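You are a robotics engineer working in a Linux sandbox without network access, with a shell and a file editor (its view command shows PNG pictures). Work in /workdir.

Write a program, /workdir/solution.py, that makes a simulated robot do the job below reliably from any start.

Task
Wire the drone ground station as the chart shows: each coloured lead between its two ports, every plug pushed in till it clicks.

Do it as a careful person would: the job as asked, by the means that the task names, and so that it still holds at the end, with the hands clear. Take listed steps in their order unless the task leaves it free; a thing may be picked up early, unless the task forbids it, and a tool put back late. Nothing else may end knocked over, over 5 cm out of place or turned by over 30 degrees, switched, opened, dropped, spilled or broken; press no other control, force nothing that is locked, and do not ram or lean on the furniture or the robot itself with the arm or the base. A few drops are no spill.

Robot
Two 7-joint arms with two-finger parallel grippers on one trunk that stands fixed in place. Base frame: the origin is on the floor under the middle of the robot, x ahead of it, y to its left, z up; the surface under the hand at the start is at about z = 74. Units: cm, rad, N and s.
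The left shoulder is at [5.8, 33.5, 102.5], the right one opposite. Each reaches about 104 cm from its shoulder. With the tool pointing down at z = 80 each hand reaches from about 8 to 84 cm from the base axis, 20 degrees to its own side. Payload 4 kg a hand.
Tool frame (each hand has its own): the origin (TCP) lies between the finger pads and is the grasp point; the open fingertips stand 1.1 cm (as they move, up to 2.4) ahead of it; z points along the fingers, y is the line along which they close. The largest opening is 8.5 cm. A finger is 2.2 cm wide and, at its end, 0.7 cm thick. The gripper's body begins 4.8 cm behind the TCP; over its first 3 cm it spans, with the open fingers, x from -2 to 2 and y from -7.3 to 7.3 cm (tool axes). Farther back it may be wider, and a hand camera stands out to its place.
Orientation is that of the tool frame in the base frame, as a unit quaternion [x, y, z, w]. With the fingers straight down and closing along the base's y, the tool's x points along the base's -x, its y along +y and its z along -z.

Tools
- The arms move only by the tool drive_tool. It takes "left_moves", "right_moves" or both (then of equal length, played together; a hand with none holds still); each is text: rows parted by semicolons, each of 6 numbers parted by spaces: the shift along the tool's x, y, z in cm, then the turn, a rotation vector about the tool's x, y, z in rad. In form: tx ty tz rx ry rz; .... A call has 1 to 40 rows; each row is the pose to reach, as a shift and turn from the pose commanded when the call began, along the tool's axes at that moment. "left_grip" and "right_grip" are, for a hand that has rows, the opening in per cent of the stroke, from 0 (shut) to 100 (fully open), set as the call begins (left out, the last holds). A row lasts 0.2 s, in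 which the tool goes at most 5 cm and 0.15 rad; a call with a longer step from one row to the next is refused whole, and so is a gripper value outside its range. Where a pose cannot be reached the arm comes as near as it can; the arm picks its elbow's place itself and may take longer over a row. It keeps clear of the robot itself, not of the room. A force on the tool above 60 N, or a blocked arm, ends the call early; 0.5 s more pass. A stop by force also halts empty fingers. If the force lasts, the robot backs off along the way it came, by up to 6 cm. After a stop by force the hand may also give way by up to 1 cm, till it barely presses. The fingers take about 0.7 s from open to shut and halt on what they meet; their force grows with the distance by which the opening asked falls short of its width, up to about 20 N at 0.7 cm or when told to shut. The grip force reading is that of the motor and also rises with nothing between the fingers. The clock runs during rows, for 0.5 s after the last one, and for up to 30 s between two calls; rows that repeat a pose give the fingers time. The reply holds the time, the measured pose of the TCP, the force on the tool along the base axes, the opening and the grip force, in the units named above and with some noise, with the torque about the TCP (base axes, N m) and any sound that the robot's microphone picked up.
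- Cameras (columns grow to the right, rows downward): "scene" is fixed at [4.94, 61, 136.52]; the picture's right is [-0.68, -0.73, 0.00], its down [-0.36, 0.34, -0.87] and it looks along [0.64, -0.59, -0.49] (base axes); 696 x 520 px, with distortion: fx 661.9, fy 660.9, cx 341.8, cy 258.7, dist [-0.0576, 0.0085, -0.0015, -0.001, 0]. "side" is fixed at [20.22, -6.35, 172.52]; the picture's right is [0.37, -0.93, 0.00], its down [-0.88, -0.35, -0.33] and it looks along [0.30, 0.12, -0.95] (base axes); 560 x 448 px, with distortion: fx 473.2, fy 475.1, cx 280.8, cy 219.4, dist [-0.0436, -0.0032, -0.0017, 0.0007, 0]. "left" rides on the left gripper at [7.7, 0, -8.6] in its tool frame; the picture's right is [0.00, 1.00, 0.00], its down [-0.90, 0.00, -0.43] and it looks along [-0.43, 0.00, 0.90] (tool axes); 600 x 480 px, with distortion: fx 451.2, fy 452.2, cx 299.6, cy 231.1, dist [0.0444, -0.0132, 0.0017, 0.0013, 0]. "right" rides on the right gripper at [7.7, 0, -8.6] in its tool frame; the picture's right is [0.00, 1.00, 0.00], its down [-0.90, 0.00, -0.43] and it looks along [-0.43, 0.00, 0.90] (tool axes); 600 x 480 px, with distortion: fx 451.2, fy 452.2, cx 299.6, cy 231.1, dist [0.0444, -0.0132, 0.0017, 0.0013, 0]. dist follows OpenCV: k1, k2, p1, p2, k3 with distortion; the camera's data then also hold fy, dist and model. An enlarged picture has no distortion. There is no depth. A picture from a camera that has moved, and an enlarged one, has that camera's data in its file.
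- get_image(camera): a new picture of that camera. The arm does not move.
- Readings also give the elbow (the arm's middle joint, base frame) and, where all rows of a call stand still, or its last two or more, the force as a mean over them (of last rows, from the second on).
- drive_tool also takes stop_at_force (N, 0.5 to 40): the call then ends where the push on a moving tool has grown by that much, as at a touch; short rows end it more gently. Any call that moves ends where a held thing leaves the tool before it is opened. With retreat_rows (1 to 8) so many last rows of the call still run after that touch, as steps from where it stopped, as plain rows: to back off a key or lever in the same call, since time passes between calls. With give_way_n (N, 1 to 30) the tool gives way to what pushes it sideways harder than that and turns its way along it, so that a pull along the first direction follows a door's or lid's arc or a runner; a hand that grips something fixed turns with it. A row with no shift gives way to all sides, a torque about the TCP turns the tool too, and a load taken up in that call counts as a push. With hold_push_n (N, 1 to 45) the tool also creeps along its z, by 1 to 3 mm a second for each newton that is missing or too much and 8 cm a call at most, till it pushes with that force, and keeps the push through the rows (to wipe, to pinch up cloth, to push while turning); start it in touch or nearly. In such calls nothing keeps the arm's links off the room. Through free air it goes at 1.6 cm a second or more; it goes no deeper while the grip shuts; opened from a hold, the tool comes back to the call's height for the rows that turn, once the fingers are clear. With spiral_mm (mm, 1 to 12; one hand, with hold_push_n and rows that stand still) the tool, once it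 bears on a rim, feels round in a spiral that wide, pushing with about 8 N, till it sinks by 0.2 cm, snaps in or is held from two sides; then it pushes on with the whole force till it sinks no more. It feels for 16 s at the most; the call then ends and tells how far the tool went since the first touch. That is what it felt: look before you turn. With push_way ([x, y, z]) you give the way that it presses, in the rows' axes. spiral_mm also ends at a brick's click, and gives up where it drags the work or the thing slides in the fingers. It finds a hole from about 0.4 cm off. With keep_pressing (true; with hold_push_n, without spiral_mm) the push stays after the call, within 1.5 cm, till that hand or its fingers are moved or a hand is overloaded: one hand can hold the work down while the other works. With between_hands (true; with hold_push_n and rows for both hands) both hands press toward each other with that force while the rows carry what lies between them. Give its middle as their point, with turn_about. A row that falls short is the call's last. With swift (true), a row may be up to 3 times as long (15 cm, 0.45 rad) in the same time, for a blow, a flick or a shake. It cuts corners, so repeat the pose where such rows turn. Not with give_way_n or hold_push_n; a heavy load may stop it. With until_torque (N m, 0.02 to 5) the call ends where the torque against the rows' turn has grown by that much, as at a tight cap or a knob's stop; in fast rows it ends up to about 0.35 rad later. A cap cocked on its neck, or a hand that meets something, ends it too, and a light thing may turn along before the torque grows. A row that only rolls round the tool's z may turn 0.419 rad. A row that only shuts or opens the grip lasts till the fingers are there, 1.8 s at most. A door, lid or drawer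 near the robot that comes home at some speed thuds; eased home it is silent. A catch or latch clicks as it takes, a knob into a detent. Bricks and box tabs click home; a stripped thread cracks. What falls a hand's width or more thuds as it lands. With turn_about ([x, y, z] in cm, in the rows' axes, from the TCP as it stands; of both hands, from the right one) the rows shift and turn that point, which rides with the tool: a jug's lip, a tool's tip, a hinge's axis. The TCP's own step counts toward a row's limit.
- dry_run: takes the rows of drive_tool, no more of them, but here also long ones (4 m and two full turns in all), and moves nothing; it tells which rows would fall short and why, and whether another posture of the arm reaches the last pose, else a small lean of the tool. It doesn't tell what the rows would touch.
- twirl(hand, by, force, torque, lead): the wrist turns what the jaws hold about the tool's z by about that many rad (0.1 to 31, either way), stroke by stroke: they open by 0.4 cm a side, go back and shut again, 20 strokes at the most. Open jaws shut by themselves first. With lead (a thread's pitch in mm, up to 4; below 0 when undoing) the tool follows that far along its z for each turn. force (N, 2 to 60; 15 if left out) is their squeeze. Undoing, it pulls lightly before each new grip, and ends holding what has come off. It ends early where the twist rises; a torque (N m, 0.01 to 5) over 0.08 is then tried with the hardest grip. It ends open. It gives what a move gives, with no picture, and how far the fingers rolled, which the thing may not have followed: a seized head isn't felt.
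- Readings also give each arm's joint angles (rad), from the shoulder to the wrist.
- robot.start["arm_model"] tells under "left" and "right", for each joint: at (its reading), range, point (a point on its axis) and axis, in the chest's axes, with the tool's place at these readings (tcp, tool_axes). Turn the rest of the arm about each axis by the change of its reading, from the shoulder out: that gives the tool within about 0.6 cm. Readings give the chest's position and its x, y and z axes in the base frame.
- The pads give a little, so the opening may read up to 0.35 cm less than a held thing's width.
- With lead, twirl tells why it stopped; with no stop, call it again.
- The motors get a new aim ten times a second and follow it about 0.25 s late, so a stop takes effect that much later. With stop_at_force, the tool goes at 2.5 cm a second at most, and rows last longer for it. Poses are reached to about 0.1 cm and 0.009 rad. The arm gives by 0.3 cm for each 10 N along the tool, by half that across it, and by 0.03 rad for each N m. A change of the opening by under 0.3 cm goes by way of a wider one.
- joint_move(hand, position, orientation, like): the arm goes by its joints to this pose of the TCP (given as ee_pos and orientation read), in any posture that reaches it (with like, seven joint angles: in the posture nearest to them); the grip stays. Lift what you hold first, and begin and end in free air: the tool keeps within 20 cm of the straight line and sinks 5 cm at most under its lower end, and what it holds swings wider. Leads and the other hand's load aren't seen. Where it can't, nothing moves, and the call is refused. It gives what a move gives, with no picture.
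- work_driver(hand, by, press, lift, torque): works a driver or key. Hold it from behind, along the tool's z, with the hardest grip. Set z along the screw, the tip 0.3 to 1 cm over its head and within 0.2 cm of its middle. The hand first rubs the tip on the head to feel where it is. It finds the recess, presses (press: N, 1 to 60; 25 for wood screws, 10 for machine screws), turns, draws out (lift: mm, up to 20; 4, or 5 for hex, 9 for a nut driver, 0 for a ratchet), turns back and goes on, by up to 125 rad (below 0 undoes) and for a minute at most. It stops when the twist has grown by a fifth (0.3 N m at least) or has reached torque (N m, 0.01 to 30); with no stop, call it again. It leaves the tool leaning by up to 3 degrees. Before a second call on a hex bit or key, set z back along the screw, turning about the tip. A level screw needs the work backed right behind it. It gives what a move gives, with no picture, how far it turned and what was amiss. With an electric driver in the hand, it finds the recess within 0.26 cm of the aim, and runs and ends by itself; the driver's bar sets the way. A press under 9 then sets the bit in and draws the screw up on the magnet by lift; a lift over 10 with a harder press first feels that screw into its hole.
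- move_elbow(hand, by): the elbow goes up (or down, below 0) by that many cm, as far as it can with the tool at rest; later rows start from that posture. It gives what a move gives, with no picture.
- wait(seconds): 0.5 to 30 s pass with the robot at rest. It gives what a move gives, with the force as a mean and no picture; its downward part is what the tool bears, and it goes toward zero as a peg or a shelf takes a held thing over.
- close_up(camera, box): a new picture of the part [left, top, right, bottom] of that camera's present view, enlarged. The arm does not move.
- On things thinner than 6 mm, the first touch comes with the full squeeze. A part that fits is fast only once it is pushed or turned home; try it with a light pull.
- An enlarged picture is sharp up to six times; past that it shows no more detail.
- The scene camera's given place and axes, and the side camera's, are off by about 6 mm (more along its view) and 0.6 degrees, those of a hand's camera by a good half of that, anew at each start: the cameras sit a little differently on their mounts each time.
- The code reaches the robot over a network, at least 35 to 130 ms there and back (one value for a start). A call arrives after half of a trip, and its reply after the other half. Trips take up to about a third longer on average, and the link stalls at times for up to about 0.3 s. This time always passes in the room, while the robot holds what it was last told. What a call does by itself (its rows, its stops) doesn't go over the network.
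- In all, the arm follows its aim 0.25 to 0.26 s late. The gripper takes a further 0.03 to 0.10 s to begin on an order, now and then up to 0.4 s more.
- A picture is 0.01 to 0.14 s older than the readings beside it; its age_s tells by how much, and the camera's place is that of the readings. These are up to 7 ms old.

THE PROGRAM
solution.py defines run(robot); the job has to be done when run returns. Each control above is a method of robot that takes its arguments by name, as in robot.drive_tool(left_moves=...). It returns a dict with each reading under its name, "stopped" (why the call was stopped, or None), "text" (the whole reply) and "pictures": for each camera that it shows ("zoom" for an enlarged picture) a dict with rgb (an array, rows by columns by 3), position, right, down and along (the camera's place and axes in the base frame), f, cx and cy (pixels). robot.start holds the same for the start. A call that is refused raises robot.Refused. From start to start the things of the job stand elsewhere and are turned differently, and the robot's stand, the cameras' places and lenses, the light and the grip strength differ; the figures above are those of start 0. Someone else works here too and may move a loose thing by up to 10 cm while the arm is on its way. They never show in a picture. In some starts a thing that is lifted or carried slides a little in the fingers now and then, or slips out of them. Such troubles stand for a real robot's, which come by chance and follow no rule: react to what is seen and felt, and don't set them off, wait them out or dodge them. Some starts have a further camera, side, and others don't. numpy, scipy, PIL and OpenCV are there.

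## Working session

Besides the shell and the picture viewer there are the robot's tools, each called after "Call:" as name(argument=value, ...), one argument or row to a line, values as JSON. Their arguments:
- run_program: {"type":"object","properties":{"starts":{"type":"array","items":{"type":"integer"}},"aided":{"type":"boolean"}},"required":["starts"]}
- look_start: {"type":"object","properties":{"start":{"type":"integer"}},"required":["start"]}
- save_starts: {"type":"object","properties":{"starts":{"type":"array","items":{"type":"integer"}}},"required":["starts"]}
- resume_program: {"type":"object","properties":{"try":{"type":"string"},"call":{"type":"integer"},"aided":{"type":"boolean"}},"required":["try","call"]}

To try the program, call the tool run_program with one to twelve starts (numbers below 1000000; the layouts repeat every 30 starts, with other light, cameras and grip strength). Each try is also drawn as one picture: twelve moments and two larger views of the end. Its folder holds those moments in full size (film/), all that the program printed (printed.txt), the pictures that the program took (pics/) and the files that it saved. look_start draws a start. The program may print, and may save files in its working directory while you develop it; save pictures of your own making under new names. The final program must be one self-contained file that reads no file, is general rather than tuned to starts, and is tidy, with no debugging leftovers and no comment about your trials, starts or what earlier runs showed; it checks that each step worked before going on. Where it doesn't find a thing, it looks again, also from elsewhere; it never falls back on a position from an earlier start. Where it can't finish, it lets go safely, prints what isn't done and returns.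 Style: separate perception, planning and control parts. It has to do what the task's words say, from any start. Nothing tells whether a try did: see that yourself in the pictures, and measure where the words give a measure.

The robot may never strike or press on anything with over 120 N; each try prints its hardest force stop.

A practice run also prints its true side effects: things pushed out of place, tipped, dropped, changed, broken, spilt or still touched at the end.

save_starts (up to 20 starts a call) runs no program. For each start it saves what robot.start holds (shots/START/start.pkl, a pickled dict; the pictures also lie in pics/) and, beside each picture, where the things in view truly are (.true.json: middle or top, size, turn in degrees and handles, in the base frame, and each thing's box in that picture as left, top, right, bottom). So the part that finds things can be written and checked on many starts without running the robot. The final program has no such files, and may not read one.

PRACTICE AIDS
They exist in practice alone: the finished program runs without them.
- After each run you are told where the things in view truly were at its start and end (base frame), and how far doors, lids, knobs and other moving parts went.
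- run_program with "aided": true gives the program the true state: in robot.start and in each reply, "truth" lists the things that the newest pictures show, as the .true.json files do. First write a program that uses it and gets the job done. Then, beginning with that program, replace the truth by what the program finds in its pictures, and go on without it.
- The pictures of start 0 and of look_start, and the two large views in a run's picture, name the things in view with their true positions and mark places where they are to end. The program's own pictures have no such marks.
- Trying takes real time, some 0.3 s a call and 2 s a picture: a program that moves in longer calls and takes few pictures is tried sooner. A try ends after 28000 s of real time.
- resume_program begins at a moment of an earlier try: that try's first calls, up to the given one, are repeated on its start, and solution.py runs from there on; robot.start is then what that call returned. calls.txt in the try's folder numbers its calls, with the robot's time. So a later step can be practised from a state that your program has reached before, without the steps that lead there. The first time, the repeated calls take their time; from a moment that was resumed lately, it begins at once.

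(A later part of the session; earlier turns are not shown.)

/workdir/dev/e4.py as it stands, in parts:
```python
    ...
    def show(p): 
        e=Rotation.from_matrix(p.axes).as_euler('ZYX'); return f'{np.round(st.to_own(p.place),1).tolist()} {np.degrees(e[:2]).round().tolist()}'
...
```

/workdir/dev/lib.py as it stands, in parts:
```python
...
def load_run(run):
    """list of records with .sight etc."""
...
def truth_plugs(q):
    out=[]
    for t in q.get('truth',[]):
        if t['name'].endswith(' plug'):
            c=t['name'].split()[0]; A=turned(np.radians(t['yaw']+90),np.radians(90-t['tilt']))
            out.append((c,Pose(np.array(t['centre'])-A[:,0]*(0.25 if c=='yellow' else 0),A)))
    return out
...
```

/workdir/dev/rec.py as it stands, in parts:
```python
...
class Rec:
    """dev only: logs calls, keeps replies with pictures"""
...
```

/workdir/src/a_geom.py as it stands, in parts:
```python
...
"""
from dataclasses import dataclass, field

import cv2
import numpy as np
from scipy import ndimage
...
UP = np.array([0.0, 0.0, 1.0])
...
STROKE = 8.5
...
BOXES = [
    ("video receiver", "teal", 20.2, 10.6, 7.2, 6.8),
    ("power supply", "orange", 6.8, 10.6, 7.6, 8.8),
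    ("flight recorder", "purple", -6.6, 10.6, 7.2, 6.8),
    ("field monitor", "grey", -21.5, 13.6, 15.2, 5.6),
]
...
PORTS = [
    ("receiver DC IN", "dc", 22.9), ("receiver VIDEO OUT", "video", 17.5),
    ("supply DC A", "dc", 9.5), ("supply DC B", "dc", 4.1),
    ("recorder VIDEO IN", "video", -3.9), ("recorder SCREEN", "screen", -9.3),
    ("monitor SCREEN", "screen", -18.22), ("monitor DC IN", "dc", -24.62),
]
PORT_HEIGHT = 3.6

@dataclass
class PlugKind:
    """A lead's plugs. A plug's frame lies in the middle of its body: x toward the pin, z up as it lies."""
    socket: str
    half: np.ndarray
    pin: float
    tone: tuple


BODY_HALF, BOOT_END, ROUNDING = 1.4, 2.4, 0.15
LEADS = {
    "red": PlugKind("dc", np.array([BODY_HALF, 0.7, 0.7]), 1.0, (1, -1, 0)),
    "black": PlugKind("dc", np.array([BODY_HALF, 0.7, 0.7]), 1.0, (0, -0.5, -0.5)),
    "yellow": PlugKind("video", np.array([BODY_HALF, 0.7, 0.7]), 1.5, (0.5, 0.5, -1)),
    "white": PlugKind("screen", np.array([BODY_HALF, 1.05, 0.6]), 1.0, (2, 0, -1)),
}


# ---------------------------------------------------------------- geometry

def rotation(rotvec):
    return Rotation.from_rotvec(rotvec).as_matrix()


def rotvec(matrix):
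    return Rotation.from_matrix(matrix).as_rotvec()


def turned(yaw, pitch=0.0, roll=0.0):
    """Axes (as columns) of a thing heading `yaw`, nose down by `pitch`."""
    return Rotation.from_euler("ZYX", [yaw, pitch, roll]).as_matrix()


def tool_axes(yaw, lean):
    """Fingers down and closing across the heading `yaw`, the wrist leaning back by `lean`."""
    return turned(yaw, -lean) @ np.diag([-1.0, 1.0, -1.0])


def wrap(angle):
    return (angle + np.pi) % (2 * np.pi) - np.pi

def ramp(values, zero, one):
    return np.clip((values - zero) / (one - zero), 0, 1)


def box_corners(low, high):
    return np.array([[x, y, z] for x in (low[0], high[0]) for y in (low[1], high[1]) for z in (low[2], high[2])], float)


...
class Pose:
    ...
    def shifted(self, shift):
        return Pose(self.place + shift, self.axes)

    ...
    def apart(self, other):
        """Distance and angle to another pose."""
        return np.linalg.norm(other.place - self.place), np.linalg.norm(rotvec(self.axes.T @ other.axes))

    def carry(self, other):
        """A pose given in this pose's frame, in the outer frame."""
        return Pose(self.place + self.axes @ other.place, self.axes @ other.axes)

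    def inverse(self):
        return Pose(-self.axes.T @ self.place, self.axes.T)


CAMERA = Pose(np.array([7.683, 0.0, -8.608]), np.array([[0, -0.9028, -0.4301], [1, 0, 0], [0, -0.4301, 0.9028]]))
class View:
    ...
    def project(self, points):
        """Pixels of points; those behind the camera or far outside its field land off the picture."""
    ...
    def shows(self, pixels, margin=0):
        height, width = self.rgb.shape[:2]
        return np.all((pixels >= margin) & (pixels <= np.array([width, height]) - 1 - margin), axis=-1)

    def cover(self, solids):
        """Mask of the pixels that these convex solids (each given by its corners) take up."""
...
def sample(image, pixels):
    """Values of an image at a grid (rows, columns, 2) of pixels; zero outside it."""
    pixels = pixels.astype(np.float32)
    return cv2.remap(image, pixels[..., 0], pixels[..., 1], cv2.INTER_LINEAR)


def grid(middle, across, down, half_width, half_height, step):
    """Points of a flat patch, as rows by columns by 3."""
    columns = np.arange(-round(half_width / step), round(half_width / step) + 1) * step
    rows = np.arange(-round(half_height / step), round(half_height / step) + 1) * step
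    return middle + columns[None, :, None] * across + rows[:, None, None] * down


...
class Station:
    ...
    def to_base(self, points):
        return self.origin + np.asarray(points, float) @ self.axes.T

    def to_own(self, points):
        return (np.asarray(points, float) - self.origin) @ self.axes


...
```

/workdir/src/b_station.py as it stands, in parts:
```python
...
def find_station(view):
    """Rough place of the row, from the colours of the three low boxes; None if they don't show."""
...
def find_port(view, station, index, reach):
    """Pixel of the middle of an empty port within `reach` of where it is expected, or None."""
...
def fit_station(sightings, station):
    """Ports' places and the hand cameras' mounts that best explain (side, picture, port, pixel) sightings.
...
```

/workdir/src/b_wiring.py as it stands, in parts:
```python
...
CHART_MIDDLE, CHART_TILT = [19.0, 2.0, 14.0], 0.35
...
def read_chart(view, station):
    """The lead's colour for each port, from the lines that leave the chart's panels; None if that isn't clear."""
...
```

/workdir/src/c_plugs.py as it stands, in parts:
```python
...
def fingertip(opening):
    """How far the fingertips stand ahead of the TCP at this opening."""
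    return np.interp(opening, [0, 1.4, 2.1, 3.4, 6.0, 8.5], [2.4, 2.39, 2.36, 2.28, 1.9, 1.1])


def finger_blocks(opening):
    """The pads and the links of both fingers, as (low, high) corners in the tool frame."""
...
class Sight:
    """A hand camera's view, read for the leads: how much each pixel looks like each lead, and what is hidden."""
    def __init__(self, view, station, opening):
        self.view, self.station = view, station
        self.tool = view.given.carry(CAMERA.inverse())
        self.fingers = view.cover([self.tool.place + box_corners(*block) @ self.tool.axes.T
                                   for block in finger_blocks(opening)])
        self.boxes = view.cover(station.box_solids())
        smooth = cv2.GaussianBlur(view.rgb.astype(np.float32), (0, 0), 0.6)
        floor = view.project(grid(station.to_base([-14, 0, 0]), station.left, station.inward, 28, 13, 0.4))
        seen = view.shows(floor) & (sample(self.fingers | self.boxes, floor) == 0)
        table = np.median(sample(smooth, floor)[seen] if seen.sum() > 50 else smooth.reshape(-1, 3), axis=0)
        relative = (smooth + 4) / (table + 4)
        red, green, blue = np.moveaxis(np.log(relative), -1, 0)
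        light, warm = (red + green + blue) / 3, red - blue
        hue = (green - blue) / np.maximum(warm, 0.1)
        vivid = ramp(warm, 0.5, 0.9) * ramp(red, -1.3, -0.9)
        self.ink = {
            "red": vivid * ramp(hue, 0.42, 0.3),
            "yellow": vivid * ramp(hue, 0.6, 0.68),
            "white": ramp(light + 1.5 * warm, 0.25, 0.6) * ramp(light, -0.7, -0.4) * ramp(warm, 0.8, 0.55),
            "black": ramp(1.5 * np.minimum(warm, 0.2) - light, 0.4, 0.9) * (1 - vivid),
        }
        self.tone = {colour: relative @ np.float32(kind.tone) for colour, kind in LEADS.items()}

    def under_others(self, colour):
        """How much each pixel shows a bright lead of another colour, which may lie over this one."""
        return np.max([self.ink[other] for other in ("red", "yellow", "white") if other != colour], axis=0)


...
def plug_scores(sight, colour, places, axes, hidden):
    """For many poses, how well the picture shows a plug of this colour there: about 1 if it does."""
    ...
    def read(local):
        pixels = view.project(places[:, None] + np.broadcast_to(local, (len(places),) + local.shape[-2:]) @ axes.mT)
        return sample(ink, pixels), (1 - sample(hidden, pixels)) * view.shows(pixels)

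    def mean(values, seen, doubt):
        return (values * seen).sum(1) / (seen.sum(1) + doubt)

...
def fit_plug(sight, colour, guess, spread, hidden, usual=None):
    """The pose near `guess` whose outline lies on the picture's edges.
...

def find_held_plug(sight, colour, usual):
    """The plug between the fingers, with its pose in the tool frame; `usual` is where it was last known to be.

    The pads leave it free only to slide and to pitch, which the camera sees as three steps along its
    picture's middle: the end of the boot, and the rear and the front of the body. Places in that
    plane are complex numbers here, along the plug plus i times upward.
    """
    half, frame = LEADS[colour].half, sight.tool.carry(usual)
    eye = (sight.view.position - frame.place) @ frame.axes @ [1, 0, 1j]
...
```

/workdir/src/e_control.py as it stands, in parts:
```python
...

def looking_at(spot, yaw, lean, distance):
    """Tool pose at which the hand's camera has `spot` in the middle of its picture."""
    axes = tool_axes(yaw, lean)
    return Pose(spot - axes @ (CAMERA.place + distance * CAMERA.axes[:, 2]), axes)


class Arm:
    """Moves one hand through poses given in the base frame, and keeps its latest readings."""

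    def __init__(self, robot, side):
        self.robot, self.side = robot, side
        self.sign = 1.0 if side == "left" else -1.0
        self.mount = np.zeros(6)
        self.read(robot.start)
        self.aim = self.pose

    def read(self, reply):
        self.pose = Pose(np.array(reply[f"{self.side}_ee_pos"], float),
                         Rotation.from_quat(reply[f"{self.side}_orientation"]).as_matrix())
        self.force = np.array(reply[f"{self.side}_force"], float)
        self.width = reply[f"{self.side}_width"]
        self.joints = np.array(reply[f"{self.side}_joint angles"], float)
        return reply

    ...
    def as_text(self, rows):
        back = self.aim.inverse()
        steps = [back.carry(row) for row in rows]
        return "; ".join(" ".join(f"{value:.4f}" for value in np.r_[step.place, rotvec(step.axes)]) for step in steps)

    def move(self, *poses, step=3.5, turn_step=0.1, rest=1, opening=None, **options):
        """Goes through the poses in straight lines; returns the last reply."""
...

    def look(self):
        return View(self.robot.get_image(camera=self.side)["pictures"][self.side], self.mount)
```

```bash
cd /workdir; python3 - <<'EOF'
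s=open('src/c_plugs.py').read()
a=s.index("@dataclass\nclass Plug:"); b=s.index("def find_held_plug")
s=s[:a]+'''@dataclass
class Plug:
    colour: str
    pose: Pose
    score: float
    sight: Sight = None
    cable: np.ndarray = None

    @property
    def heading(self):
        return np.arctan2(self.pose.axes[1, 0], self.pose.axes[0, 0])


def seated_pose(station, port, gap=0.0):
    """Pose of a plug whose body stands `gap` before the front of its port."""
    return Pose(station.ports[port] - (BODY_HALF + gap) * station.inward, station.axes)


def body_corners(colour, pose, margin=0.0):
    half = LEADS[colour].half + margin
    return pose.place + box_corners(-half - [0.8, 0, 0], half) @ pose.axes.T


LYING = np.array([1.0, 1.0, 0.005, 0.002, 0.002, 0.5])
SLIDING = np.array([0.2, 0.5, 0.3])


def trace_cable(sight, colour, pose, hidden):
    """The first centimetres of the cable behind a plug, and how clearly a thin line of its colour shows there."""
    spot = pose.place - BOOT_END * pose.axes[:, 0] - 0.3 * UP
    heading = np.arctan2(-pose.axes[1, 0], -pose.axes[0, 0])
    points, lines, shown = [], [], []
    for _ in range(10):
        bends = np.linspace(-0.6, 0.6, 13)
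        ahead = np.c_[np.cos(heading + bends), np.sin(heading + bends), 0 * bends][:, None]
        ray = spot + np.array([0.4, 0.8, 1.2, 1.6])[:, None] * ahead
        pixels = [sight.view.project(ray + side * np.cross(UP, ahead)) for side in (0, -0.6, 0.6)]
        middle, one, other = (sample(sight.ink[colour], part) for part in pixels)
        seen = (1 - sample(hidden, pixels[0])) * sight.view.shows(pixels[0])
        line = (np.maximum(middle - np.minimum(one, other), 0) * seen).mean(axis=1)
        best = np.argmax(line - 0.5 * bends ** 2)
        spot, heading = ray[best, 1], heading + bends[best]
        points.append(spot)
        lines.append(line[best])
        shown.append(seen[best].mean())
    return np.array(points), sum(lines[:7]) / (sum(shown[:7]) + 0.5)


def lying_plug_near(sight, colour, spot, reach, yaws, hidden):
    """The plug that best fits the picture within `reach` of a spot on the table, at one of these headings."""
    spots = grid(spot, *np.eye(3)[:2], reach, reach, 0.3).reshape(-1, 3)
    turns = np.array([turned(yaw) for yaw in yaws])
    places, axes = np.repeat(spots, len(turns), 0), np.tile(turns, (len(spots), 1, 1))
    best = np.argmax(plug_scores(sight, colour, places, axes, hidden))
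    pose = Pose(places[best], axes[best])
    for _ in range(2):
        pose = fit_plug(sight, colour, pose, LYING, hidden)
    cable, clear = trace_cable(sight, colour, pose, hidden)
    score = plug_scores(sight, colour, pose.place[None], pose.axes[None], hidden)[0]
    return Plug(colour, pose, score * ramp(clear, 0.1, 0.5), sight, cable)


def unseen_mask(sight, seated):
    """Pixels in which no loose plug can show. `seated` maps ports to the colours of the plugs in them."""
    plugged = [body_corners(colour, seated_pose(sight.station, port), 0.15) for port, colour in seated.items()]
    return (sight.fingers | sight.boxes | sight.view.cover(plugged)).astype(np.float32)


def find_loose_plugs(sight, colour, seated):
    """The plugs of one colour that lie on the table, the clearest first."""
    station, unseen = sight.station, unseen_mask(sight, seated)
    hidden = np.maximum(unseen, sight.under_others(colour))
    floor = grid(station.to_base([-17, 0, LEADS[colour].half[2]]), station.left, station.inward, 40, 21, 0.1)
    pixels = sight.view.project(floor)
    ink = sample(sight.ink[colour] * (1 - unseen), pixels)
    shown = np.maximum(1 - 0.7 * cv2.GaussianBlur(sample(hidden, pixels), (0, 0), 5.5), 0.6)
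    mass, wide = cv2.GaussianBlur(ink, (0, 0), 5.5) / shown, cv2.GaussianBlur(ink, (0, 0), 20)
    tops = np.argwhere((mass == ndimage.maximum_filter(mass, 15)) & (mass > 0.45) & (mass - wide > 0.22))
    plugs = []
    for row, column in sorted(tops, key=lambda top: (wide - mass)[tuple(top)])[:8]:
        if all(np.linalg.norm(floor[row, column] - plug.pose.place) > 1.5 for plug in plugs):
            found = lying_plug_near(sight, colour, floor[row, column], 0.9, np.arange(24) * np.pi / 12, hidden)
            if found.score > 0.45 and all(found.pose.apart(plug.pose)[0] > 1.2 for plug in plugs):
                plugs.append(found)
    return sorted(plugs, key=lambda plug: -plug.score)


def find_plug_again(sight, plug, seated):
    """The same plug in a new view, or None if it no longer lies where it lay."""
    hidden = np.maximum(unseen_mask(sight, seated), sight.under_others(plug.colour))
    found = lying_plug_near(sight, plug.colour, plug.pose.place, 1.2, plug.heading + np.linspace(-0.3, 0.3, 5), hidden)
    return found if found.score > 0.45 else None


def seated_gap(sight, colour, port):
    """How far the plug in a port stands out from its seat, or None if no plug of this colour shows there."""
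    hidden = np.maximum(sight.fingers, sight.under_others(colour))
    if colour == "black":
        hidden = np.maximum(hidden, sight.boxes)
    gaps = np.arange(-0.3, 1.6, 0.05)
    places = np.array([seated_pose(sight.station, port, gap).place for gap in gaps])
    scores = plug_scores(sight, colour, places, np.tile(sight.station.axes, (len(gaps), 1, 1)), hidden)
    DBG.append((port, round(float(scores.max()), 2), round(float(gaps[np.argmax(scores)]), 2)))
    return gaps[np.argmax(scores)] if scores.max() > 0.4 else None


'''+s[b:]
open('src/c_plugs.py','w').write(s)
EOF
cat > src/d_plan.py <<'EOF'


# ---------------------------------------------------------------- planning

HAND_BLOCKS = [([-2.0, -7.0, -10.0], [2.0, 7.0, -4.8]), ([-5.6, -2.5, -12.3], [-3.5, 2.5, -8.6]),
               ([3.5, -2.0, -12.0], [9.7, 2.0, -8.6]), ([-4.5, -4.5, -22.0], [4.5, 4.5, -10.0]),
               ([0.0, -4.5, -17.5], [7.6, 4.5, -14.0])]
SHOULDER, WRIST_BEHIND = np.array([5.8, 33.5, 102.5]), 31.0
SIDES = {"left": 1.0, "right": -1.0}
HOVER, CARRY_HEIGHT = 9.0, 6.5
# Ways to take a plug, each with what it costs: the hand's lean, the fingers' place along the body, their spare opening.
LEANS = {0.2: 0.0, 0.45: 0.3, 0.0: 0.8}
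SHIFTS = {-0.15: 0.0, -0.55: 0.3, 0.15: 0.4, -0.9: 0.8}
SPARES = {1.2: 0.0, 0.7: 0.5}


@lru_cache
def hand_points(opening):
    """Points all over the hand's surface, in the tool frame."""
    points = []
    for low, high in finger_blocks(opening) + HAND_BLOCKS:
        lines = [np.linspace(a, b, 2 + int((b - a) / 1.0)) for a, b in zip(low, high)]
        block = np.array(np.meshgrid(*lines)).reshape(3, -1).T
        points.append(block[np.any((block == low) | (block == high), axis=1)])
    return np.concatenate(points)


def clearance(station, pose, opening, plugs):
    """The least distance from the hand to the boxes, their aerials, the chart and these (colour, pose) plugs."""
    points = pose.place + hand_points(opening) @ pose.axes.T

    def distance(local, low, high):
        beyond = np.maximum(low - local, local - high)
        return np.where(beyond.max(axis=1) > 0, np.linalg.norm(np.maximum(beyond, 0), axis=1), beyond.max(axis=1)).min()

    blocks = [([0, y - width / 2, 0], [depth, y + width / 2, height]) for _, _, y, width, height, depth in BOXES]
    blocks += [([4.0, 15.0, 0.0], [7.0, 25.5, 13.0]), ([12.0, -40.0, 0.0], [30.0, 40.0, 32.0])]
    own = station.to_own(points)
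    gaps = [distance(own, np.array(low), np.array(high)) for low, high in blocks]
    for colour, other in plugs:
        if np.linalg.norm(other.place - pose.place) < 12:
            half = LEADS[colour].half
            gaps.append(distance((points - other.place) @ other.axes, -half - [0.8, 0, 0], half + [0.5, 0, 0]))
    return min(gaps)


def wrist_offset(side, pose):
    return pose.place - WRIST_BEHIND * pose.axes[:, 2] - SHOULDER * [1, SIDES[side], 1]


def looking_at(side, spot, yaw, lean, distance):
    """Tool pose at which the hand's camera has `spot` in the middle of its picture, or the nearest one in reach."""
    axes = tool_axes(yaw, lean)
    pose = Pose(spot - axes @ (CAMERA.place + distance * CAMERA.axes[:, 2]), axes)
    offset = wrist_offset(side, pose)
    level = np.linalg.norm(offset[:2])
    allowed = np.clip(level, np.sqrt(max(29 ** 2 - offset[2] ** 2, 0)), np.sqrt(max(69 ** 2 - offset[2] ** 2, 400)))
    return pose.shifted(offset * [1, 1, 0] * (allowed / level - 1))


def strain(side, poses):
    """What it costs an arm to work at these poses: much where it is nearly folded or stretched."""
    spans = np.array([np.linalg.norm(wrist_offset(side, pose)) for pose in poses])
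    return float(np.max(ramp(spans, 32, 25) + ramp(spans, 66, 73) + 100 * ((spans < 25) | (spans > 73))))


def pinching(station, colour, pose, lean, shift):
    """Tool pose that has a plug lying at this pose between the pads, the fingertips just off the table."""
    axes = tool_axes(np.arctan2(pose.axes[1, 0], pose.axes[0, 0]), lean)
    tip = pose.place + shift * pose.axes[:, 0]
    tip[2] = station.table_z + 0.12 + 1.1 * np.sin(lean)
    return Pose(tip - fingertip(2 * LEADS[colour].half[1]) * axes[:, 2], axes)


def backed_off(pose, distance):
    return pose.shifted(-distance * pose.axes[:, 2])


def clutter(plug, lean, shift, spare):
    """How much of other things the picture shows where the fingers have to go, and over the plug itself."""
    sight, half, pose = plug.sight, LEADS[plug.colour].half, plug.pose
    own = 1 - sight.view.cover([pose.place + box_corners(-half - 0.15, half + 0.15) @ pose.axes.T])
    others = np.max([ink for colour, ink in sight.ink.items() if colour != plug.colour], axis=0)
    things = np.maximum(others, sight.ink[plug.colour]) * (own & ~(sight.fingers | sight.boxes))

    def share(image, across, half_width, height):
        middle = np.array([shift - (height + half[2]) * np.tan(lean), across, height])
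        patch = grid(middle, *np.eye(3)[:2], 1.2, half_width, 0.1)
        return sample(image, sight.view.project(pose.place + patch @ pose.axes.T)).mean()

    lane = (spare / 2 + 0.9) / 2
    beside = sum(share(things, side * (half[1] + lane), lane, height) for side in (-1, 1) for height in (-0.4, 0.6))
    return 2.5 * beside + 20 * max(share(others, 0, half[1] - 0.3, half[2]) - 0.03, 0)


def ports_for(plugs, wiring, seated):
    """The port for each plug: of a lead's two loose plugs, the left one takes the left port."""
    chosen = []
    for plug in plugs:
        ports = [port for port, colour in enumerate(wiring) if colour == plug.colour and port not in seated]
        along = [other.sight.station.to_own(other.pose.place)[1] for other in plugs if other.colour == plug.colour]
        own = plug.sight.station.to_own(plug.pose.place)[1]
        if len(along) == 2:
            chosen.append(ports[0] if own == max(along) else ports[-1])
        else:
            chosen.append(min(ports, key=lambda port: abs(PORTS[port][2] - own)))
    return chosen


def order_costs(station, plugs, ports):
    """For each plug, what going first costs against the best order, in trouble made for those still loose."""
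    places = [station.to_own(plug.pose.place)[:2] for plug in plugs]

    def harm(first, later):
        along = PORTS[ports[first]][2]
        if plugs[first].colour == plugs[later].colour:
            way = np.sign(along - PORTS[ports[later]][2])
            return 3.0 * ramp(way * (along - places[later][1]), 9, -3)
        back = np.arange(2.0, 22.0)
        leg = np.c_[-back, along + (places[first][1] - along) * 0.6 * ramp(back, 6, 22) ** 1.5]
        near = np.exp(-(np.linalg.norm(leg - places[later], axis=1) / 2.8) ** 2)
        return np.max(near * np.interp(back, [8, 14], [3.0, 1.2]))

    table = [[harm(first, later) for later in range(len(plugs))] for first in range(len(plugs))]

    def leading(first, rest):
        return sum(table[first][later] for later in rest) + least(rest)

    @lru_cache(maxsize=None)
    def least(rest):
        return min((leading(first, rest - {first}) for first in rest), default=0.0)

    everyone = frozenset(range(len(plugs)))
    return [leading(first, everyone - {first}) - least(everyone) for first in range(len(plugs))]


@dataclass
class Grasp:
    """One way to take a plug: to its port if `direct`, else to a better place on the table."""
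    cost: float
    plug: Plug
    port: int
    side: str
    style: tuple
    pose: Pose
    opening: float
    direct: bool


def grasps_for(station, plug, port, others):
    """The ways to take a plug that keep the hand clear of the boxes and of the other (colour, pose) plugs."""
    grasps, width = [], 2 * LEADS[plug.colour].half[1]
    for lean, shift, spare in product(LEANS, SHIFTS, SPARES):
        pose, opening = pinching(station, plug.colour, plug.pose, lean, shift), width + spare
        room = min(clearance(station, backed_off(pose, back), opening, others) for back in (0.0, 3.0))
        if room < 0.1:
            continue
        seating = seated_pose(station, port).carry(plug.pose.inverse().carry(pose))
        fits = clearance(station, seating, width, []) > 0.15
        cost = LEANS[lean] + SHIFTS[shift] + SPARES[spare] + ramp(room, 0.5, 0.1) + clutter(plug, lean, shift, spare)
        for side, sign in SIDES.items():
            twist = 3 * ramp(-sign * plug.heading, 0.5, 1.4)
            for direct in (True, False) if fits else (False,):
                total = cost + twist + (strain(side, [pose, seating]) if direct else strain(side, [pose]) + 3.0)
                if total < 100:
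                    grasps.append(Grasp(total, plug, port, side, (lean, shift, spare), pose, opening, direct))
    return grasps


def resting_places(sight, colour, port, near, seated):
    """Poses in which to lay a plug down, pointing at the boxes, clear of other things; the best first."""
    station = sight.station
    spots = grid(np.array([-14.0, 0, LEADS[colour].half[2]]), *np.eye(3)[:2], 7, 27, 1.0).reshape(-1, 3)
    patch = grid(np.array([-0.5, 0, 0]), *np.eye(3)[:2], 3.0, 3.0, 0.25).reshape(-1, 3)
    pixels = sight.view.project(station.to_base(spots[:, None] + patch))
    things = np.max([ink for other, ink in sight.ink.items() if other != colour] + [sight.fingers], axis=0)
    costs = 30 * np.where(sight.view.shows(pixels), sample(things, pixels), 0.3).mean(axis=1)
    costs += 0.08 * np.linalg.norm(spots[:, :2] - [-11, PORTS[port][2]], axis=1)
    costs += 0.05 * np.linalg.norm(spots[:, :2] - station.to_own(near)[:2], axis=1)
    for other in seated:
        costs += 5 * ramp(np.abs(spots[:, 1] - PORTS[other][2]), 4.5, 2.5) * ramp(spots[:, 0], -16, -10)
    return [Pose(station.to_base(spots[index]), station.axes) for index in np.argsort(costs)]
EOF
python3 - <<'EOF'
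g=open('/workdir/src/a_geom.py').read()
g=g.replace("from dataclasses import dataclass, field\n","from dataclasses import dataclass\nfrom functools import lru_cache\nfrom itertools import product\n")
open('/workdir/src/a_geom.py','w').write(g)
s=open('/workdir/src/e_control.py').read()
a=s.index("def looking_at"); b=s.index("class Arm")
s=s[:a]+s[b:]
s=s.replace('''        self.sign = 1.0 if side == "left" else -1.0
''','''        self.sign = SIDES[side]
''').replace('''        self.joints = np.array(reply[f"{self.side}_joint angles"], float)
''','')
s=s.replace('''    def look(self):''','''    def reaches(self, *poses):
        """Whether the arm could go through these poses from where it is."""
        try:
            reply = self.robot.dry_run(**{f"{self.side}_moves": self.as_text(poses)})
        except self.robot.Refused:
            return False
        return "fall short" not in reply["text"]

    def is_at(self, pose):
        distance, angle = self.pose.apart(pose)
        return distance < 0.7 and angle < 0.05

    def park(self):
        self.move(self.aim.shifted(max(PARKED[2] - 8 - self.aim.place[2], 0) * UP),
                  Pose(PARKED * [1, self.sign, 1], tool_axes(0, 0)), **FAST)

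    def look(self):''')
s=s.replace("class Arm:",'''PARKED = np.array([36.0, 48.0, 108.0])
FAST = {"step": 4.9, "turn_step": 0.14}


class Arm:''')
open('/workdir/src/e_control.py','w').write(s)
EOF
cat > src/f_job.py <<'EOF'


# ---------------------------------------------------------------- control: the job

class CannotFinish(Exception):
    pass


class Job:
    def __init__(self, robot):
        self.arms = {side: Arm(robot, side) for side in SIDES}
        self.arm = self.arms["left"]
        self.station = self.wiring = self.overview = None
        self.seated = {}
        self.setbacks = []

    def use(self, side):
        """Makes this the working arm; the other one waits out of the way."""
        if side != self.arm.side:
            self.arm.park()
            self.arm = self.arms[side]

    def view_of(self, spot, yaw, lean, distance):
        """Points the working arm's camera, its fingers open, at a spot given in the station's axes."""
        station, arm = self.station, self.arm
        pose = looking_at(arm.side, station.to_base(spot), station.yaw + yaw, lean, distance)
        arm.move(pose, opening=STROKE, rest=2, **FAST)
        return arm.look()

    def sight(self, view=None):
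        return Sight(view or self.arm.look(), self.station, self.arm.width)

    # ------------------------------------------------------------ getting ready

    def locate_station(self):
        self.arms["right"].park()
        for place, lean in (([38, 4, 112], 0.0), ([44, 12, 110], 0.3), ([40, -8, 110], 0.2), ([30, 15, 112], 0.0)):
            self.arm.move(Pose(np.array(place, float), tool_axes(0, lean)), opening=STROKE, rest=2, **FAST)
            self.station = find_station(self.arm.look())
            if self.station is not None:
                return
        raise CannotFinish("the boxes of the ground station were not found")

    def measure_ports(self):
        """Looks at the ports with both hands from several sides, which also tells how the cameras sit."""
        sightings = []
        for farther in (0, 4, -3):
            for side in (self.arm.side, "left" if self.arm.side == "right" else "right"):
                self.use(side)
                for along, yaw, lean, distance in ((15, 0.45, 0.45, 25), (14, 0, 0, 28), (2, 0, 0.5, 24), (2, -0.5, 0.15, 27)):
                    view = self.view_of([0, self.arm.sign * along - 1, PORT_HEIGHT], self.arm.sign * yaw, lean, distance + farther)
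                    found = [(port, find_port(view, self.station, port, 1.6)) for port in range(len(PORTS))]
                    sightings += [(side, view.picture, port, pixel) for port, pixel in found if pixel is not None]
            counts = [sum(sighting[0] == side for sighting in sightings) for side in SIDES]
            if min(counts) >= 6:
                station, mounts, miss = fit_station(sightings, self.station)
                log("calibration", counts, round(miss, 2), station.origin.round(2), sorted(s[2] for s in sightings))
                if miss < 0.6 and len({sighting[2] for sighting in sightings}) == len(PORTS):
                    self.station = station
                    for side, arm in self.arms.items():
                        arm.mount = mounts[side]
                    return
        raise CannotFinish("the ports could not be measured")

    def read_wiring(self):
        for along, lean, distance in ((0, 0.6, 48), (8, 0.7, 48), (-8, 0.7, 48), (0, 0.45, 40), (10, 0.8, 40), (-6, 0.85, 55)):
            view = self.view_of(np.add(CHART_MIDDLE, [0, along, 6]), 0, lean, distance)
            self.wiring = read_chart(view, self.station)
            if self.wiring is not None:
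                return
        raise CannotFinish("the chart could not be read")

    # ------------------------------------------------------------ choosing

    def survey(self):
        """The loose plugs; where some are missing it looks again, from elsewhere and from nearer."""
        wanted = {colour: 2 - list(self.seated.values()).count(colour) for colour in LEADS}
        plugs = {colour: [] for colour in LEADS}
        for number, (x, y, distance) in enumerate(((-11, 0, 47), (-11, 15, 36), (-11, -17, 36), (-21, 0, 47))):
            sight = self.sight(self.view_of([x, y - 1, 0], 0, -0.15, distance))
            self.overview = self.overview if number else sight
            for colour, known in plugs.items():
                if sum(plug.score > 0.65 for plug in known) < wanted[colour]:
                    ranked = sorted(known + find_loose_plugs(sight, colour, self.seated), key=lambda plug: -plug.score)
                    known[:] = [plug for k, plug in enumerate(ranked)
                                if all(plug.pose.apart(other.pose)[0] > 1.5 for other in ranked[:k])][:wanted[colour]]
            if all(len(plugs[colour]) == wanted[colour] for colour in LEADS):
                break
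        return [plug for known in plugs.values() for plug in known]

    def all_grasps(self, plugs):
        ports = ports_for(plugs, self.wiring, self.seated)
        fixed = [(colour, seated_pose(self.station, port)) for port, colour in self.seated.items()]
        grasps = []
        for plug, port, early in zip(plugs, ports, order_costs(self.station, plugs, ports)):
            others = fixed + [(other.colour, other.pose) for other in plugs if other is not plug]
            for grasp in grasps_for(self.station, plug, port, others):
                grasp.cost += early + 2 * (1 - plug.score) + 0.4 * (grasp.side != self.arm.side)
                grasp.cost += sum(1.5 + 1.5 * (past.style[:2] == grasp.style[:2]) for past in self.setbacks
                                  if past.plug.colour == plug.colour and past.plug.pose.apart(plug.pose)[0] < 1.5)
                grasps.append(grasp)
        return sorted(grasps, key=lambda grasp: grasp.cost)

    def best_grasp(self, plugs):
        """The cheapest grasp that the arm can carry through, or None."""
        beyond = set()
        for grasp in self.all_grasps(plugs):
            key = (id(grasp.plug), grasp.side, grasp.style[0], grasp.direct)
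            if key in beyond:
                continue
            held = grasp.pose.inverse().carry(grasp.plug.pose)
            path = [backed_off(grasp.pose, HOVER), grasp.pose]
            if grasp.direct:
                path += [self.before_port(grasp.port, held, gap, 0) for gap in (8, -1)]
            if self.arms[grasp.side].reaches(*path):
                return grasp
            beyond.add(key)
        return None

    def choose_and_hover(self, plugs):
        """Brings a hand over the plug to take next and looks at it from there; None if that comes to nothing."""
        checked = None
        for _ in range(4):
            grasp = self.best_grasp(plugs)
            if grasp is None or (checked and grasp.plug is checked[0] and grasp.side == checked[1]):
                return grasp
            log("hover", describe(self, grasp))
            self.use(grasp.side)
            hover = backed_off(grasp.pose, HOVER)
            self.arm.move(*self.high_way_to(hover), opening=grasp.opening, rest=2, **FAST)
            plug = find_plug_again(self.sight(), grasp.plug, self.seated) if self.arm.is_at(hover) else None
            if plug is None:
                self.setbacks.append(grasp)
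                return None
            plugs = [plug if other is grasp.plug else other for other in plugs]
            checked = (plug, grasp.side)
        return self.best_grasp([plug]) if grasp.side == self.arm.side else None

    def high_way_to(self, pose):
        """A way there that stays above the boxes till it is over the goal."""
        safe = self.station.table_z + 19
        return [point.shifted(max(safe - point.place[2], 0) * UP) for point in (self.arm.aim, pose)] + [pose]

    def before_port(self, port, held, gap, above):
        """Tool pose that has the held plug in line with its port, `gap` out from its seat."""
        return seated_pose(self.station, port, gap).shifted(above * UP).carry(held.inverse())

    # ------------------------------------------------------------ handling

    def holds(self, colour):
        return -0.4 < self.arm.width - 2 * LEADS[colour].half[1] < 0.2

    def let_go(self, opening):
        self.arm.move(self.arm.aim, opening=opening, rest=1)
        self.arm.move(backed_off(self.arm.aim, 4), backed_off(self.arm.aim, 8).shifted(6 * UP), step=3.0, rest=0)

    def pick_up(self, grasp):
        """Takes the plug off the table; returns its pose in the tool frame, or None with the hand empty and clear."""
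        arm = self.arm
        arm.move(backed_off(grasp.pose, HOVER), backed_off(grasp.pose, 3.2), opening=grasp.opening, step=2.5, rest=1)
        sag = (arm.aim.place - arm.pose.place) * [1, 1, 0]
        arm.move(grasp.pose.shifted(sag), step=0.5, stop_at_force=5)
        short = arm.pose.place[2] - grasp.pose.place[2]
        if short < 0.7:
            arm.move(arm.aim, opening=0, rest=2)
            if self.holds(grasp.plug.colour):
                held = arm.pose.inverse().carry(grasp.plug.pose)
                held = Pose(held.place * [1, 0, 1], tool_axes(0, grasp.style[0]).T)
                arm.move(backed_off(arm.aim, 2.5), backed_off(arm.aim, 2.5).shifted((CARRY_HEIGHT - 3) * UP), step=2.0, rest=0)
                log("picked", round(short, 2), arm.width)
                return held
        log("pick failed", round(short, 2), arm.width, arm.force)
        self.let_go(grasp.opening)
        return None

    def carry_to(self, pose):
        """Takes the held plug to a pose before the boxes, passing over the plugs that are already in."""
        station, way = self.station, []
        for point in (self.arm.aim, pose):
            own = station.to_own(point.place)
            way.append(point.shifted(min(-8 - own[0], 0) * station.inward + max(CARRY_HEIGHT + 2 - own[2], 0) * UP))
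        self.arm.move(*way, pose, step=2.5, turn_step=0.1, rest=1)

    def present(self, grasp, held):
        """Shows the held plug to the camera before its port. Returns how it sits now and whether that will do."""
        colour, lean = grasp.plug.colour, grasp.style[0]
        for farther in (0, 3):
            self.carry_to(self.before_port(grasp.port, held, 1.5 + 5.3 / np.tan(0.94 - lean) + farther, 1.0))
            if not self.holds(colour):
                return held, False
            seen = find_held_plug(self.sight(), colour, held)
            log("held", round(seen.score, 2), held.inverse().carry(seen.pose).place.round(2), rotvec(held.inverse().carry(seen.pose).axes).round(2))
            if seen.score > 0.4:
                distance, angle = held.apart(seen.pose)
                room = clearance(self.station, self.before_port(grasp.port, seen.pose, 0, 0), 2 * LEADS[colour].half[1], [])
                return seen.pose, distance < 0.7 and angle < 0.2 and room > 0.1
        return held, True

    def is_latched(self):
        """Tries the plug with a light pull."""
        arm, inward = self.arm, self.station.inward
        rest = arm.pose
        arm.move(rest.shifted(-0.4 * inward), step=0.2, rest=2)
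        latched = arm.force @ inward > 2.5
        log("pull", arm.force)
        arm.move(rest.shifted(-0.05 * inward), rest=0)
        return latched

    def push_in(self, grasp, held, feel):
        """Pushes the plug straight into its port, or feels for the port first; True once it has latched."""
        arm, inward, pin = self.arm, self.station.inward, LEADS[grasp.plug.colour].pin
        ready = self.before_port(grasp.port, held, pin + 0.6, 0)
        arm.move(ready.shifted(-1.5 * inward), ready, step=1.6, rest=1)
        arm.move(arm.aim.shifted(ready.place - arm.pose.place), rest=0)
        if feel:
            reply = arm.move(arm.aim, rest=2, hold_push_n=18, spiral_mm=5, push_way=(arm.aim.axes.T @ inward).round(4).tolist())
        else:
            reply = arm.move(arm.aim.shifted((pin + 2.4) * inward), step=0.3, stop_at_force=16)
        gap = (self.before_port(grasp.port, held, 0, 0).place - arm.pose.place) @ inward
        log("push", feel, "snap" in reply["text"], round(gap, 2), arm.force)
        if gap < 0.6 and self.is_latched():
            return True
        arm.move(ready.shifted(-1.0 * inward), step=0.8, rest=0)
        return False

    def lay_down(self, grasp, held):
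        """Puts the held plug back on the table, where it can be taken well."""
        arm, station, colour = self.arm, self.station, grasp.plug.colour
        fixed = [(other, seated_pose(station, port)) for port, other in self.seated.items()]
        places = resting_places(self.overview, colour, grasp.port, arm.pose.place, self.seated)
        poses = (pinching(station, colour, place, *grasp.style[:2]) for place in places)
        poses = (pose for pose in poses if strain(arm.side, [pose]) < 0.7 and clearance(station, pose, grasp.opening, fixed) > 0.5)
        goal = next((pose for pose in islice(poses, 20) if arm.reaches(backed_off(pose, 4), pose)), grasp.pose)
        log("lay down", station.to_own(goal.place).round(1))
        self.carry_to(backed_off(goal, 3.5))
        arm.move(goal, step=0.5, stop_at_force=4)
        self.let_go(grasp.opening + 0.6)

    def handle(self, grasp):
        """Takes one plug to its port, or as far as it safely can."""
        colour = grasp.plug.colour
        held = self.pick_up(grasp)
        if held is None:
            self.setbacks.append(grasp)
            return
        for feel in (False, True, True) if grasp.direct else ():
            held, firm = self.present(grasp, held)
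            if not firm:
                break
            if self.push_in(grasp, held, feel):
                self.seated[grasp.port] = colour
                print(f"{colour} plug clicked into {PORTS[grasp.port][0]}")
                self.let_go(grasp.opening)
                return
        if self.holds(colour):
            self.lay_down(grasp, held)
        else:
            log("lost")
            self.let_go(grasp.opening)

    def check_ports(self):
        """Looks at the plugs in their ports, and forgets those that don't sit there."""
        unseen = set(self.seated)
        for along, distance in ((11, 33), (-12, 33), (16, 26), (0, 26), (-18, 26)):
            if unseen:
                sight = self.sight(self.view_of([-3, along, PORT_HEIGHT], 0, -0.2, distance))
                unseen = {port for port in unseen if seated_gap(sight, self.seated[port], port) is None}
        log("check", DBG[-16:])
        for port in unseen:
            del self.seated[port]

    def wire_up(self):
        self.locate_station()
        self.measure_ports()
        self.read_wiring()
        dump(self)
        for _ in range(24):
            plugs = self.survey()
            log("survey", " | ".join(describe_plug(self, plug) for plug in plugs))
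            grasp = self.choose_and_hover(plugs)
            if grasp is not None:
                log("take", describe(self, grasp))
                self.handle(grasp)
            if len(self.seated) == len(PORTS):
                self.check_ports()
            if len(self.seated) == len(PORTS):
                return
        raise CannotFinish("too many attempts failed")


def run(robot):
    robot = dev_robot(robot)
    job = Job(robot)
    try:
        job.wire_up()
        print("All eight plugs are in.")
    except (CannotFinish, robot.Refused) as trouble:
        missing = [name for port, (name, _, _) in enumerate(PORTS) if port not in job.seated]
        print(f"Not done: {trouble}. Still without a plug: {', '.join(missing)}.")
    job.arm.park()
EOF
sed -i 's/^from itertools import product/from itertools import islice, product/' src/a_geom.py
cat > dev/hooks.py <<'EOF'


DBG=[]; _R=[]
def dev_robot(robot):
    _R.append(Rec(robot)); return _R[0]
def log(*a):
    r=_R[0]
    with open('log.txt','a') as f: print(f"#{r.n} t={r.last.get('clock',0):.0f}",*a,file=f)
def dump(job):
    st=job.station
    _pk.dump((st.origin,st.yaw,st.ports,{s:a.mount for s,a in job.arms.items()}),open('calib.pkl','wb'))
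def describe_plug(job,p):
    o=job.station.to_own(p.pose.place)
    return f"{p.colour[0]} {o[0]:.1f},{o[1]:.1f},{np.degrees(p.heading):.0f} s{p.score:.2f}"
def describe(job,g):
    return f"{describe_plug(job,g.plug)} ->{g.port} {g.side} {g.style} {'direct' if g.direct else 'ASIDE'} cost {g.cost:.2f} clutter {clutter(g.plug,*g.style):.2f}"
EOF
cat > dev/build.sh <<'EOF'
cd /workdir; cat src/a_geom.py src/b_station.py src/b_wiring.py src/c_plugs.py src/d_plan.py src/e_control.py src/f_job.py dev/rec.py dev/hooks.py > solution.py; python3 -m pyflakes solution.py 2>/dev/null; python3 -c "import solution"
EOF
sh dev/build.sh
cat > dev/t8.py <<'EOF'
exec(open('dev/lib.py').read())
DBG=[]
st,L=load_run('007')
wiring=['red','yellow','red','black','yellow','white','white','black']
for n,q in L.items():
    if n<22 or q['w']<2.3: continue
    s=Sight(q['view'],st,q['w']); T=truth_plugs(q); t0=time.time()
    seated={k:c for c,p in T for k in range(8) if np.linalg.norm(seated_pose(st,k).place-p.place)<0.5}
    o=[];P=[]
    for c in LEADS:
        for f in find_loose_plugs(s,c,seated):
            tp=min([p for cc,p in T if cc==c],key=lambda p:np.linalg.norm(p.place-f.pose.place),default=None)
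            if tp is None or np.linalg.norm(tp.place-f.pose.place)>2: o.append(f'FALSE {c} {f.score:.2f} {st.to_own(f.pose.place).round()}'); continue
            d=tp.inverse().carry(f.pose); o.append(f'{c[0]} {f.score:.2f} {np.linalg.norm(d.place[:2]):.2f} {np.degrees(rotvec(d.axes)[2]):.0f}'); P.append(f)
    print(n,len(T)-len(seated),' | '.join(o),f'{time.time()-t0:.1f}s')
    if q['w']>8 and len(seated)<2:
        t0=time.time(); ports=ports_for(P,wiring,seated); oc=order_costs(st,P,ports)
        for p,k,e in zip(P,ports,oc):
            G=sorted(grasps_for(st,p,k,[(x.colour,x.pose) for x in P if x is not p]),key=lambda g:g.cost)
            print('    ',p.colour,k,round(e,2),len(G),G and (round(G[0].cost,2),G[0].style,G[0].side,G[0].direct))
        print(time.time()-t0)
    if q['w']>8:
        DBG.clear(); [seated_gap(s,c,k) for k,c in seated.items()]; print('   ',DBG)
EOF
python3 dev/t8.py
```

```text
22 8 r 0.91 0.12 -2 | r 0.90 0.12 1 | b 0.88 0.11 -1 | FALSE black 0.59 [3. 1. 1.] | b 0.56 0.11 1 | y 0.92 0.03 -0 | y 0.86 0.19 1 | w 0.91 0.10 -0 | w 0.88 0.08 -1 0.8s
     red 0 0.0 70 (np.float64(0.0), (0.2, -0.15, 1.2), 'left', True)
     red 2 3.01 84 (np.float64(0.01), (0.2, -0.15, 1.2), 'left', True)
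     black 3 2.87 58 (np.float64(0.0), (0.2, -0.15, 1.2), 'left', True)
     black 7 0.03 64 (np.float64(0.42), (0.45, -0.15, 1.2), 'right', True)
     yellow 1 1.5 74 (np.float64(0.0), (0.2, -0.15, 1.2), 'left', True)
     yellow 4 0.0 84 (np.float64(0.01), (0.2, -0.15, 1.2), 'left', True)
     white 6 1.06 64 (np.float64(0.31), (0.45, -0.15, 1.2), 'left', True)
     white 5 2.42 84 (np.float64(0.0), (0.2, -0.15, 1.2), 'left', True)
1.1942005157470703
    []
25 8 b 0.90 0.09 0 | y 0.92 0.06 0 | w 0.68 0.53 0 0.5s
40 7 b 0.87 0.11 1 0.3s
43 7 r 0.92 0.06 0 | r 0.91 0.02 -0 | b 0.86 0.06 -1 | b 0.74 0.04 -1 | FALSE black 0.51 [2. 1. 1.] | FALSE black 0.48 [ 2. 14.  1.] | y 0.92 0.07 0 | w 0.92 0.10 -1 | w 0.91 0.08 1 0.7s
     red 2 2.71 84 (np.float64(0.0), (0.2, -0.15, 1.2), 'left', True)
     red 0 0.0 70 (np.float64(1.03), (0.2, -0.15, 1.2), 'left', True)
     black 3 2.95 58 (np.float64(1.52), (0.2, -0.15, 1.2), 'left', True)
     black 7 0.02 64 (np.float64(0.36), (0.45, -0.15, 1.2), 'right', True)
     yellow 4 0.0 84 (np.float64(0.25), (0.2, -0.15, 1.2), 'left', True)
     white 5 2.44 84 (np.float64(0.0), (0.2, -0.15, 1.2), 'left', True)
     white 6 1.22 64 (np.float64(0.41), (0.45, -0.15, 1.2), 'left', True)
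0.9555084705352783
    [(1, 0.75, 0.3)]
46 7 r 0.89 0.06 -1 | b 0.90 0.06 0 | FALSE black 0.75 [-14. -36.   1.] | FALSE black 0.58 [ -9. -36.   1.] | y 0.91 0.03 0 | FALSE white 0.68 [ -9. -41.   1.] 0.7s
61 6  0.2s
64 6 r 0.90 0.04 -1 | r 0.89 0.12 1 | b 0.85 0.10 -1 | FALSE black 0.57 [3. 1. 1.] | y 0.87 0.15 0 | w 0.92 0.08 -0 | w 0.88 0.08 -2 0.8s
    [(7, 0.84, 0.1), (1, 0.89, 0.3)]
67 6 r 0.86 0.08 -0 | FALSE black 0.56 [ 2. 14.  1.] | w 0.84 0.06 -0 0.5s
82 5 b 0.80 0.05 -2 | FALSE white 0.69 [-5. 33.  1.] 0.5s
85 5 r 0.91 0.11 -1 | b 0.86 0.04 -0 | FALSE black 0.50 [2. 1. 1.] | FALSE black 0.49 [-16.  -5.   1.] | FALSE black 0.45 [-14.  -7.   1.] | y 0.92 0.04 -1 | w 0.92 0.12 -1 | w 0.92 0.05 -0 0.9s
    [(7, 0.86, 0.2), (1, 0.59, 0.35), (0, 0.85, 0.2)]
88 5 y 0.91 0.08 -0 0.3s
103 5  0.1s
106 5 r 0.91 0.05 0 | b 0.86 0.12 0 | y 0.91 0.25 8 | w 0.91 0.14 0 | w 0.84 0.06 -2 0.8s
    [(7, 0.86, 0.15), (1, 0.9, 0.25), (0, 0.87, -0.0)]
109 5 r 0.91 0.13 0 | FALSE black 0.67 [ -8. -32.   1.] | FALSE black 0.46 [-2. -2.  1.] | y 0.80 1.08 -5 | w 0.86 0.05 -0 0.9s
124 4 FALSE black 0.53 [ 0. -0.  1.] | y 0.84 0.38 -12 0.4s
127 4 b 0.86 0.07 -1 | FALSE black 0.47 [ 2. 14.  1.] | FALSE black 0.46 [2. 1. 1.] | y 0.91 0.26 -3 | w 0.92 0.15 0 | w 0.91 0.07 -1 0.6s
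    [(7, 0.85, 0.15), (1, 0.76, 0.1), (0, 0.86, 0.15), (2, 0.89, 0.05)]
129 4 w 0.81 0.37 -0 | w 0.69 0.07 1 0.6s
144 3 w 0.90 0.06 1 0.4s
147 3 b 0.86 0.04 -1 | y 0.89 0.22 -9 | w 0.91 0.16 0 0.5s
    [(7, 0.85, 0.2), (1, 0.67, 0.35), (0, 0.88, 0.2), (2, 0.88, -0.0), (5, 0.76, 0.1)]
150 3 b 0.87 0.17 -1 | y 0.76 0.19 -4 | w 0.91 0.18 0 0.6s
    [(7, 0.82, 0.2), (1, 0.91, 0.15), (0, 0.71, -0.0), (2, 0.79, -0.15), (5, 0.74, 0.05)]
153 3 b 0.87 0.08 -1 | FALSE white 0.64 [ 3. 33.  1.] 0.4s
168 3 y 0.53 0.25 -10 0.3s
171 3 b 0.84 0.04 -1 | y 0.88 0.27 -9 | w 0.91 0.17 -0 0.5s
    [(7, 0.86, 0.15), (1, 0.81, 0.2), (0, 0.87, 0.15), (2, 0.88, -0.05), (5, 0.78, -0.0)]
```

```bash
cd /workdir; python3 - <<'EOF'
s=open('src/c_plugs.py').read()
s=s.replace('''        self.tone = {''','''        self.bare = np.maximum(ramp(np.abs(warm), 0.35, 0.2) * ramp(light, -1.3, -1.0), vivid * ramp(np.abs(hue - 0.5), 0.1, 0.2))
        self.tone = {''')
s=s.replace('''    return Plug(colour, pose, score * ramp(clear, 0.1, 0.5), sight, cable)''','''    ring = sight.view.project(pose.place + np.array([turned(yaw) @ [2.4, 0, -0.5] for yaw in np.arange(0, 6.2, 0.2)]))[None]
    shown = sight.view.shows(ring) & (sample(sight.fingers | sight.boxes, ring) == 0)
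    on_table = (np.sum(sample(sight.bare, ring) * shown) + 1) / (shown.sum() + 1)
    before_boxes = sight.station.to_own(pose.place)[0] < -0.4
    DBG2.append(on_table)
    return Plug(colour, pose, score * ramp(clear, 0.1, 0.5) * ramp(on_table, 0.35, 0.65) * before_boxes, sight, cable)''')
open('src/c_plugs.py','w').write(s)
s=open('dev/t8.py').read()
s=s[:s.index("    if q['w']>8 and")].replace("DBG=[]","DBG=[];DBG2=[]").replace("o.append(f'{c[0]} {f.score:.2f} {np.linalg.norm(d.place[:2]):.2f} {np.degrees(rotvec(d.axes)[2]):.0f}')","o.append(f'{c[0]} {f.score:.2f}')")
open('dev/t8.py','w').write(s)
EOF
python3 dev/t8.py; sed -i '/DBG2/d' src/c_plugs.py; sh dev/build.sh
```

```text
22 8 r 0.91 | r 0.90 | b 0.88 | b 0.56 | y 0.92 | y 0.86 | w 0.91 | w 0.88 0.9s
25 8 b 0.90 | y 0.92 | w 0.68 0.5s
40 7 b 0.87 0.3s
43 7 r 0.92 | r 0.91 | b 0.86 | b 0.74 | y 0.92 | w 0.92 | w 0.91 0.8s
46 7 r 0.89 | b 0.90 | FALSE black 0.75 [-14. -36.   1.] | y 0.91 0.7s
61 6  0.3s
64 6 r 0.90 | r 0.89 | b 0.85 | y 0.87 | w 0.92 | w 0.88 0.9s
67 6 r 0.86 | w 0.84 0.5s
82 5 b 0.80 | FALSE white 0.69 [-5. 33.  1.] 0.5s
85 5 r 0.91 | b 0.86 | FALSE black 0.49 [-16.  -5.   1.] | FALSE black 0.45 [-14.  -7.   1.] | y 0.92 | w 0.92 | w 0.92 0.9s
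88 5 y 0.91 0.3s
103 5  0.2s
106 5 r 0.91 | b 0.86 | y 0.91 | w 0.91 | w 0.84 0.9s
109 5 r 0.91 | FALSE black 0.67 [ -8. -32.   1.] | FALSE black 0.46 [-2. -2.  1.] | w 0.86 1.0s
124 4 y 0.84 0.5s
127 4 b 0.86 | y 0.91 | w 0.92 | w 0.91 0.7s
129 4 w 0.81 | w 0.69 0.7s
144 3 w 0.90 0.4s
147 3 b 0.86 | y 0.89 | w 0.91 0.6s
150 3 b 0.87 | y 0.76 | w 0.91 0.7s
153 3 b 0.87 0.4s
168 3 y 0.53 0.3s
171 3 b 0.84 | y 0.88 | w 0.91 0.5s
```

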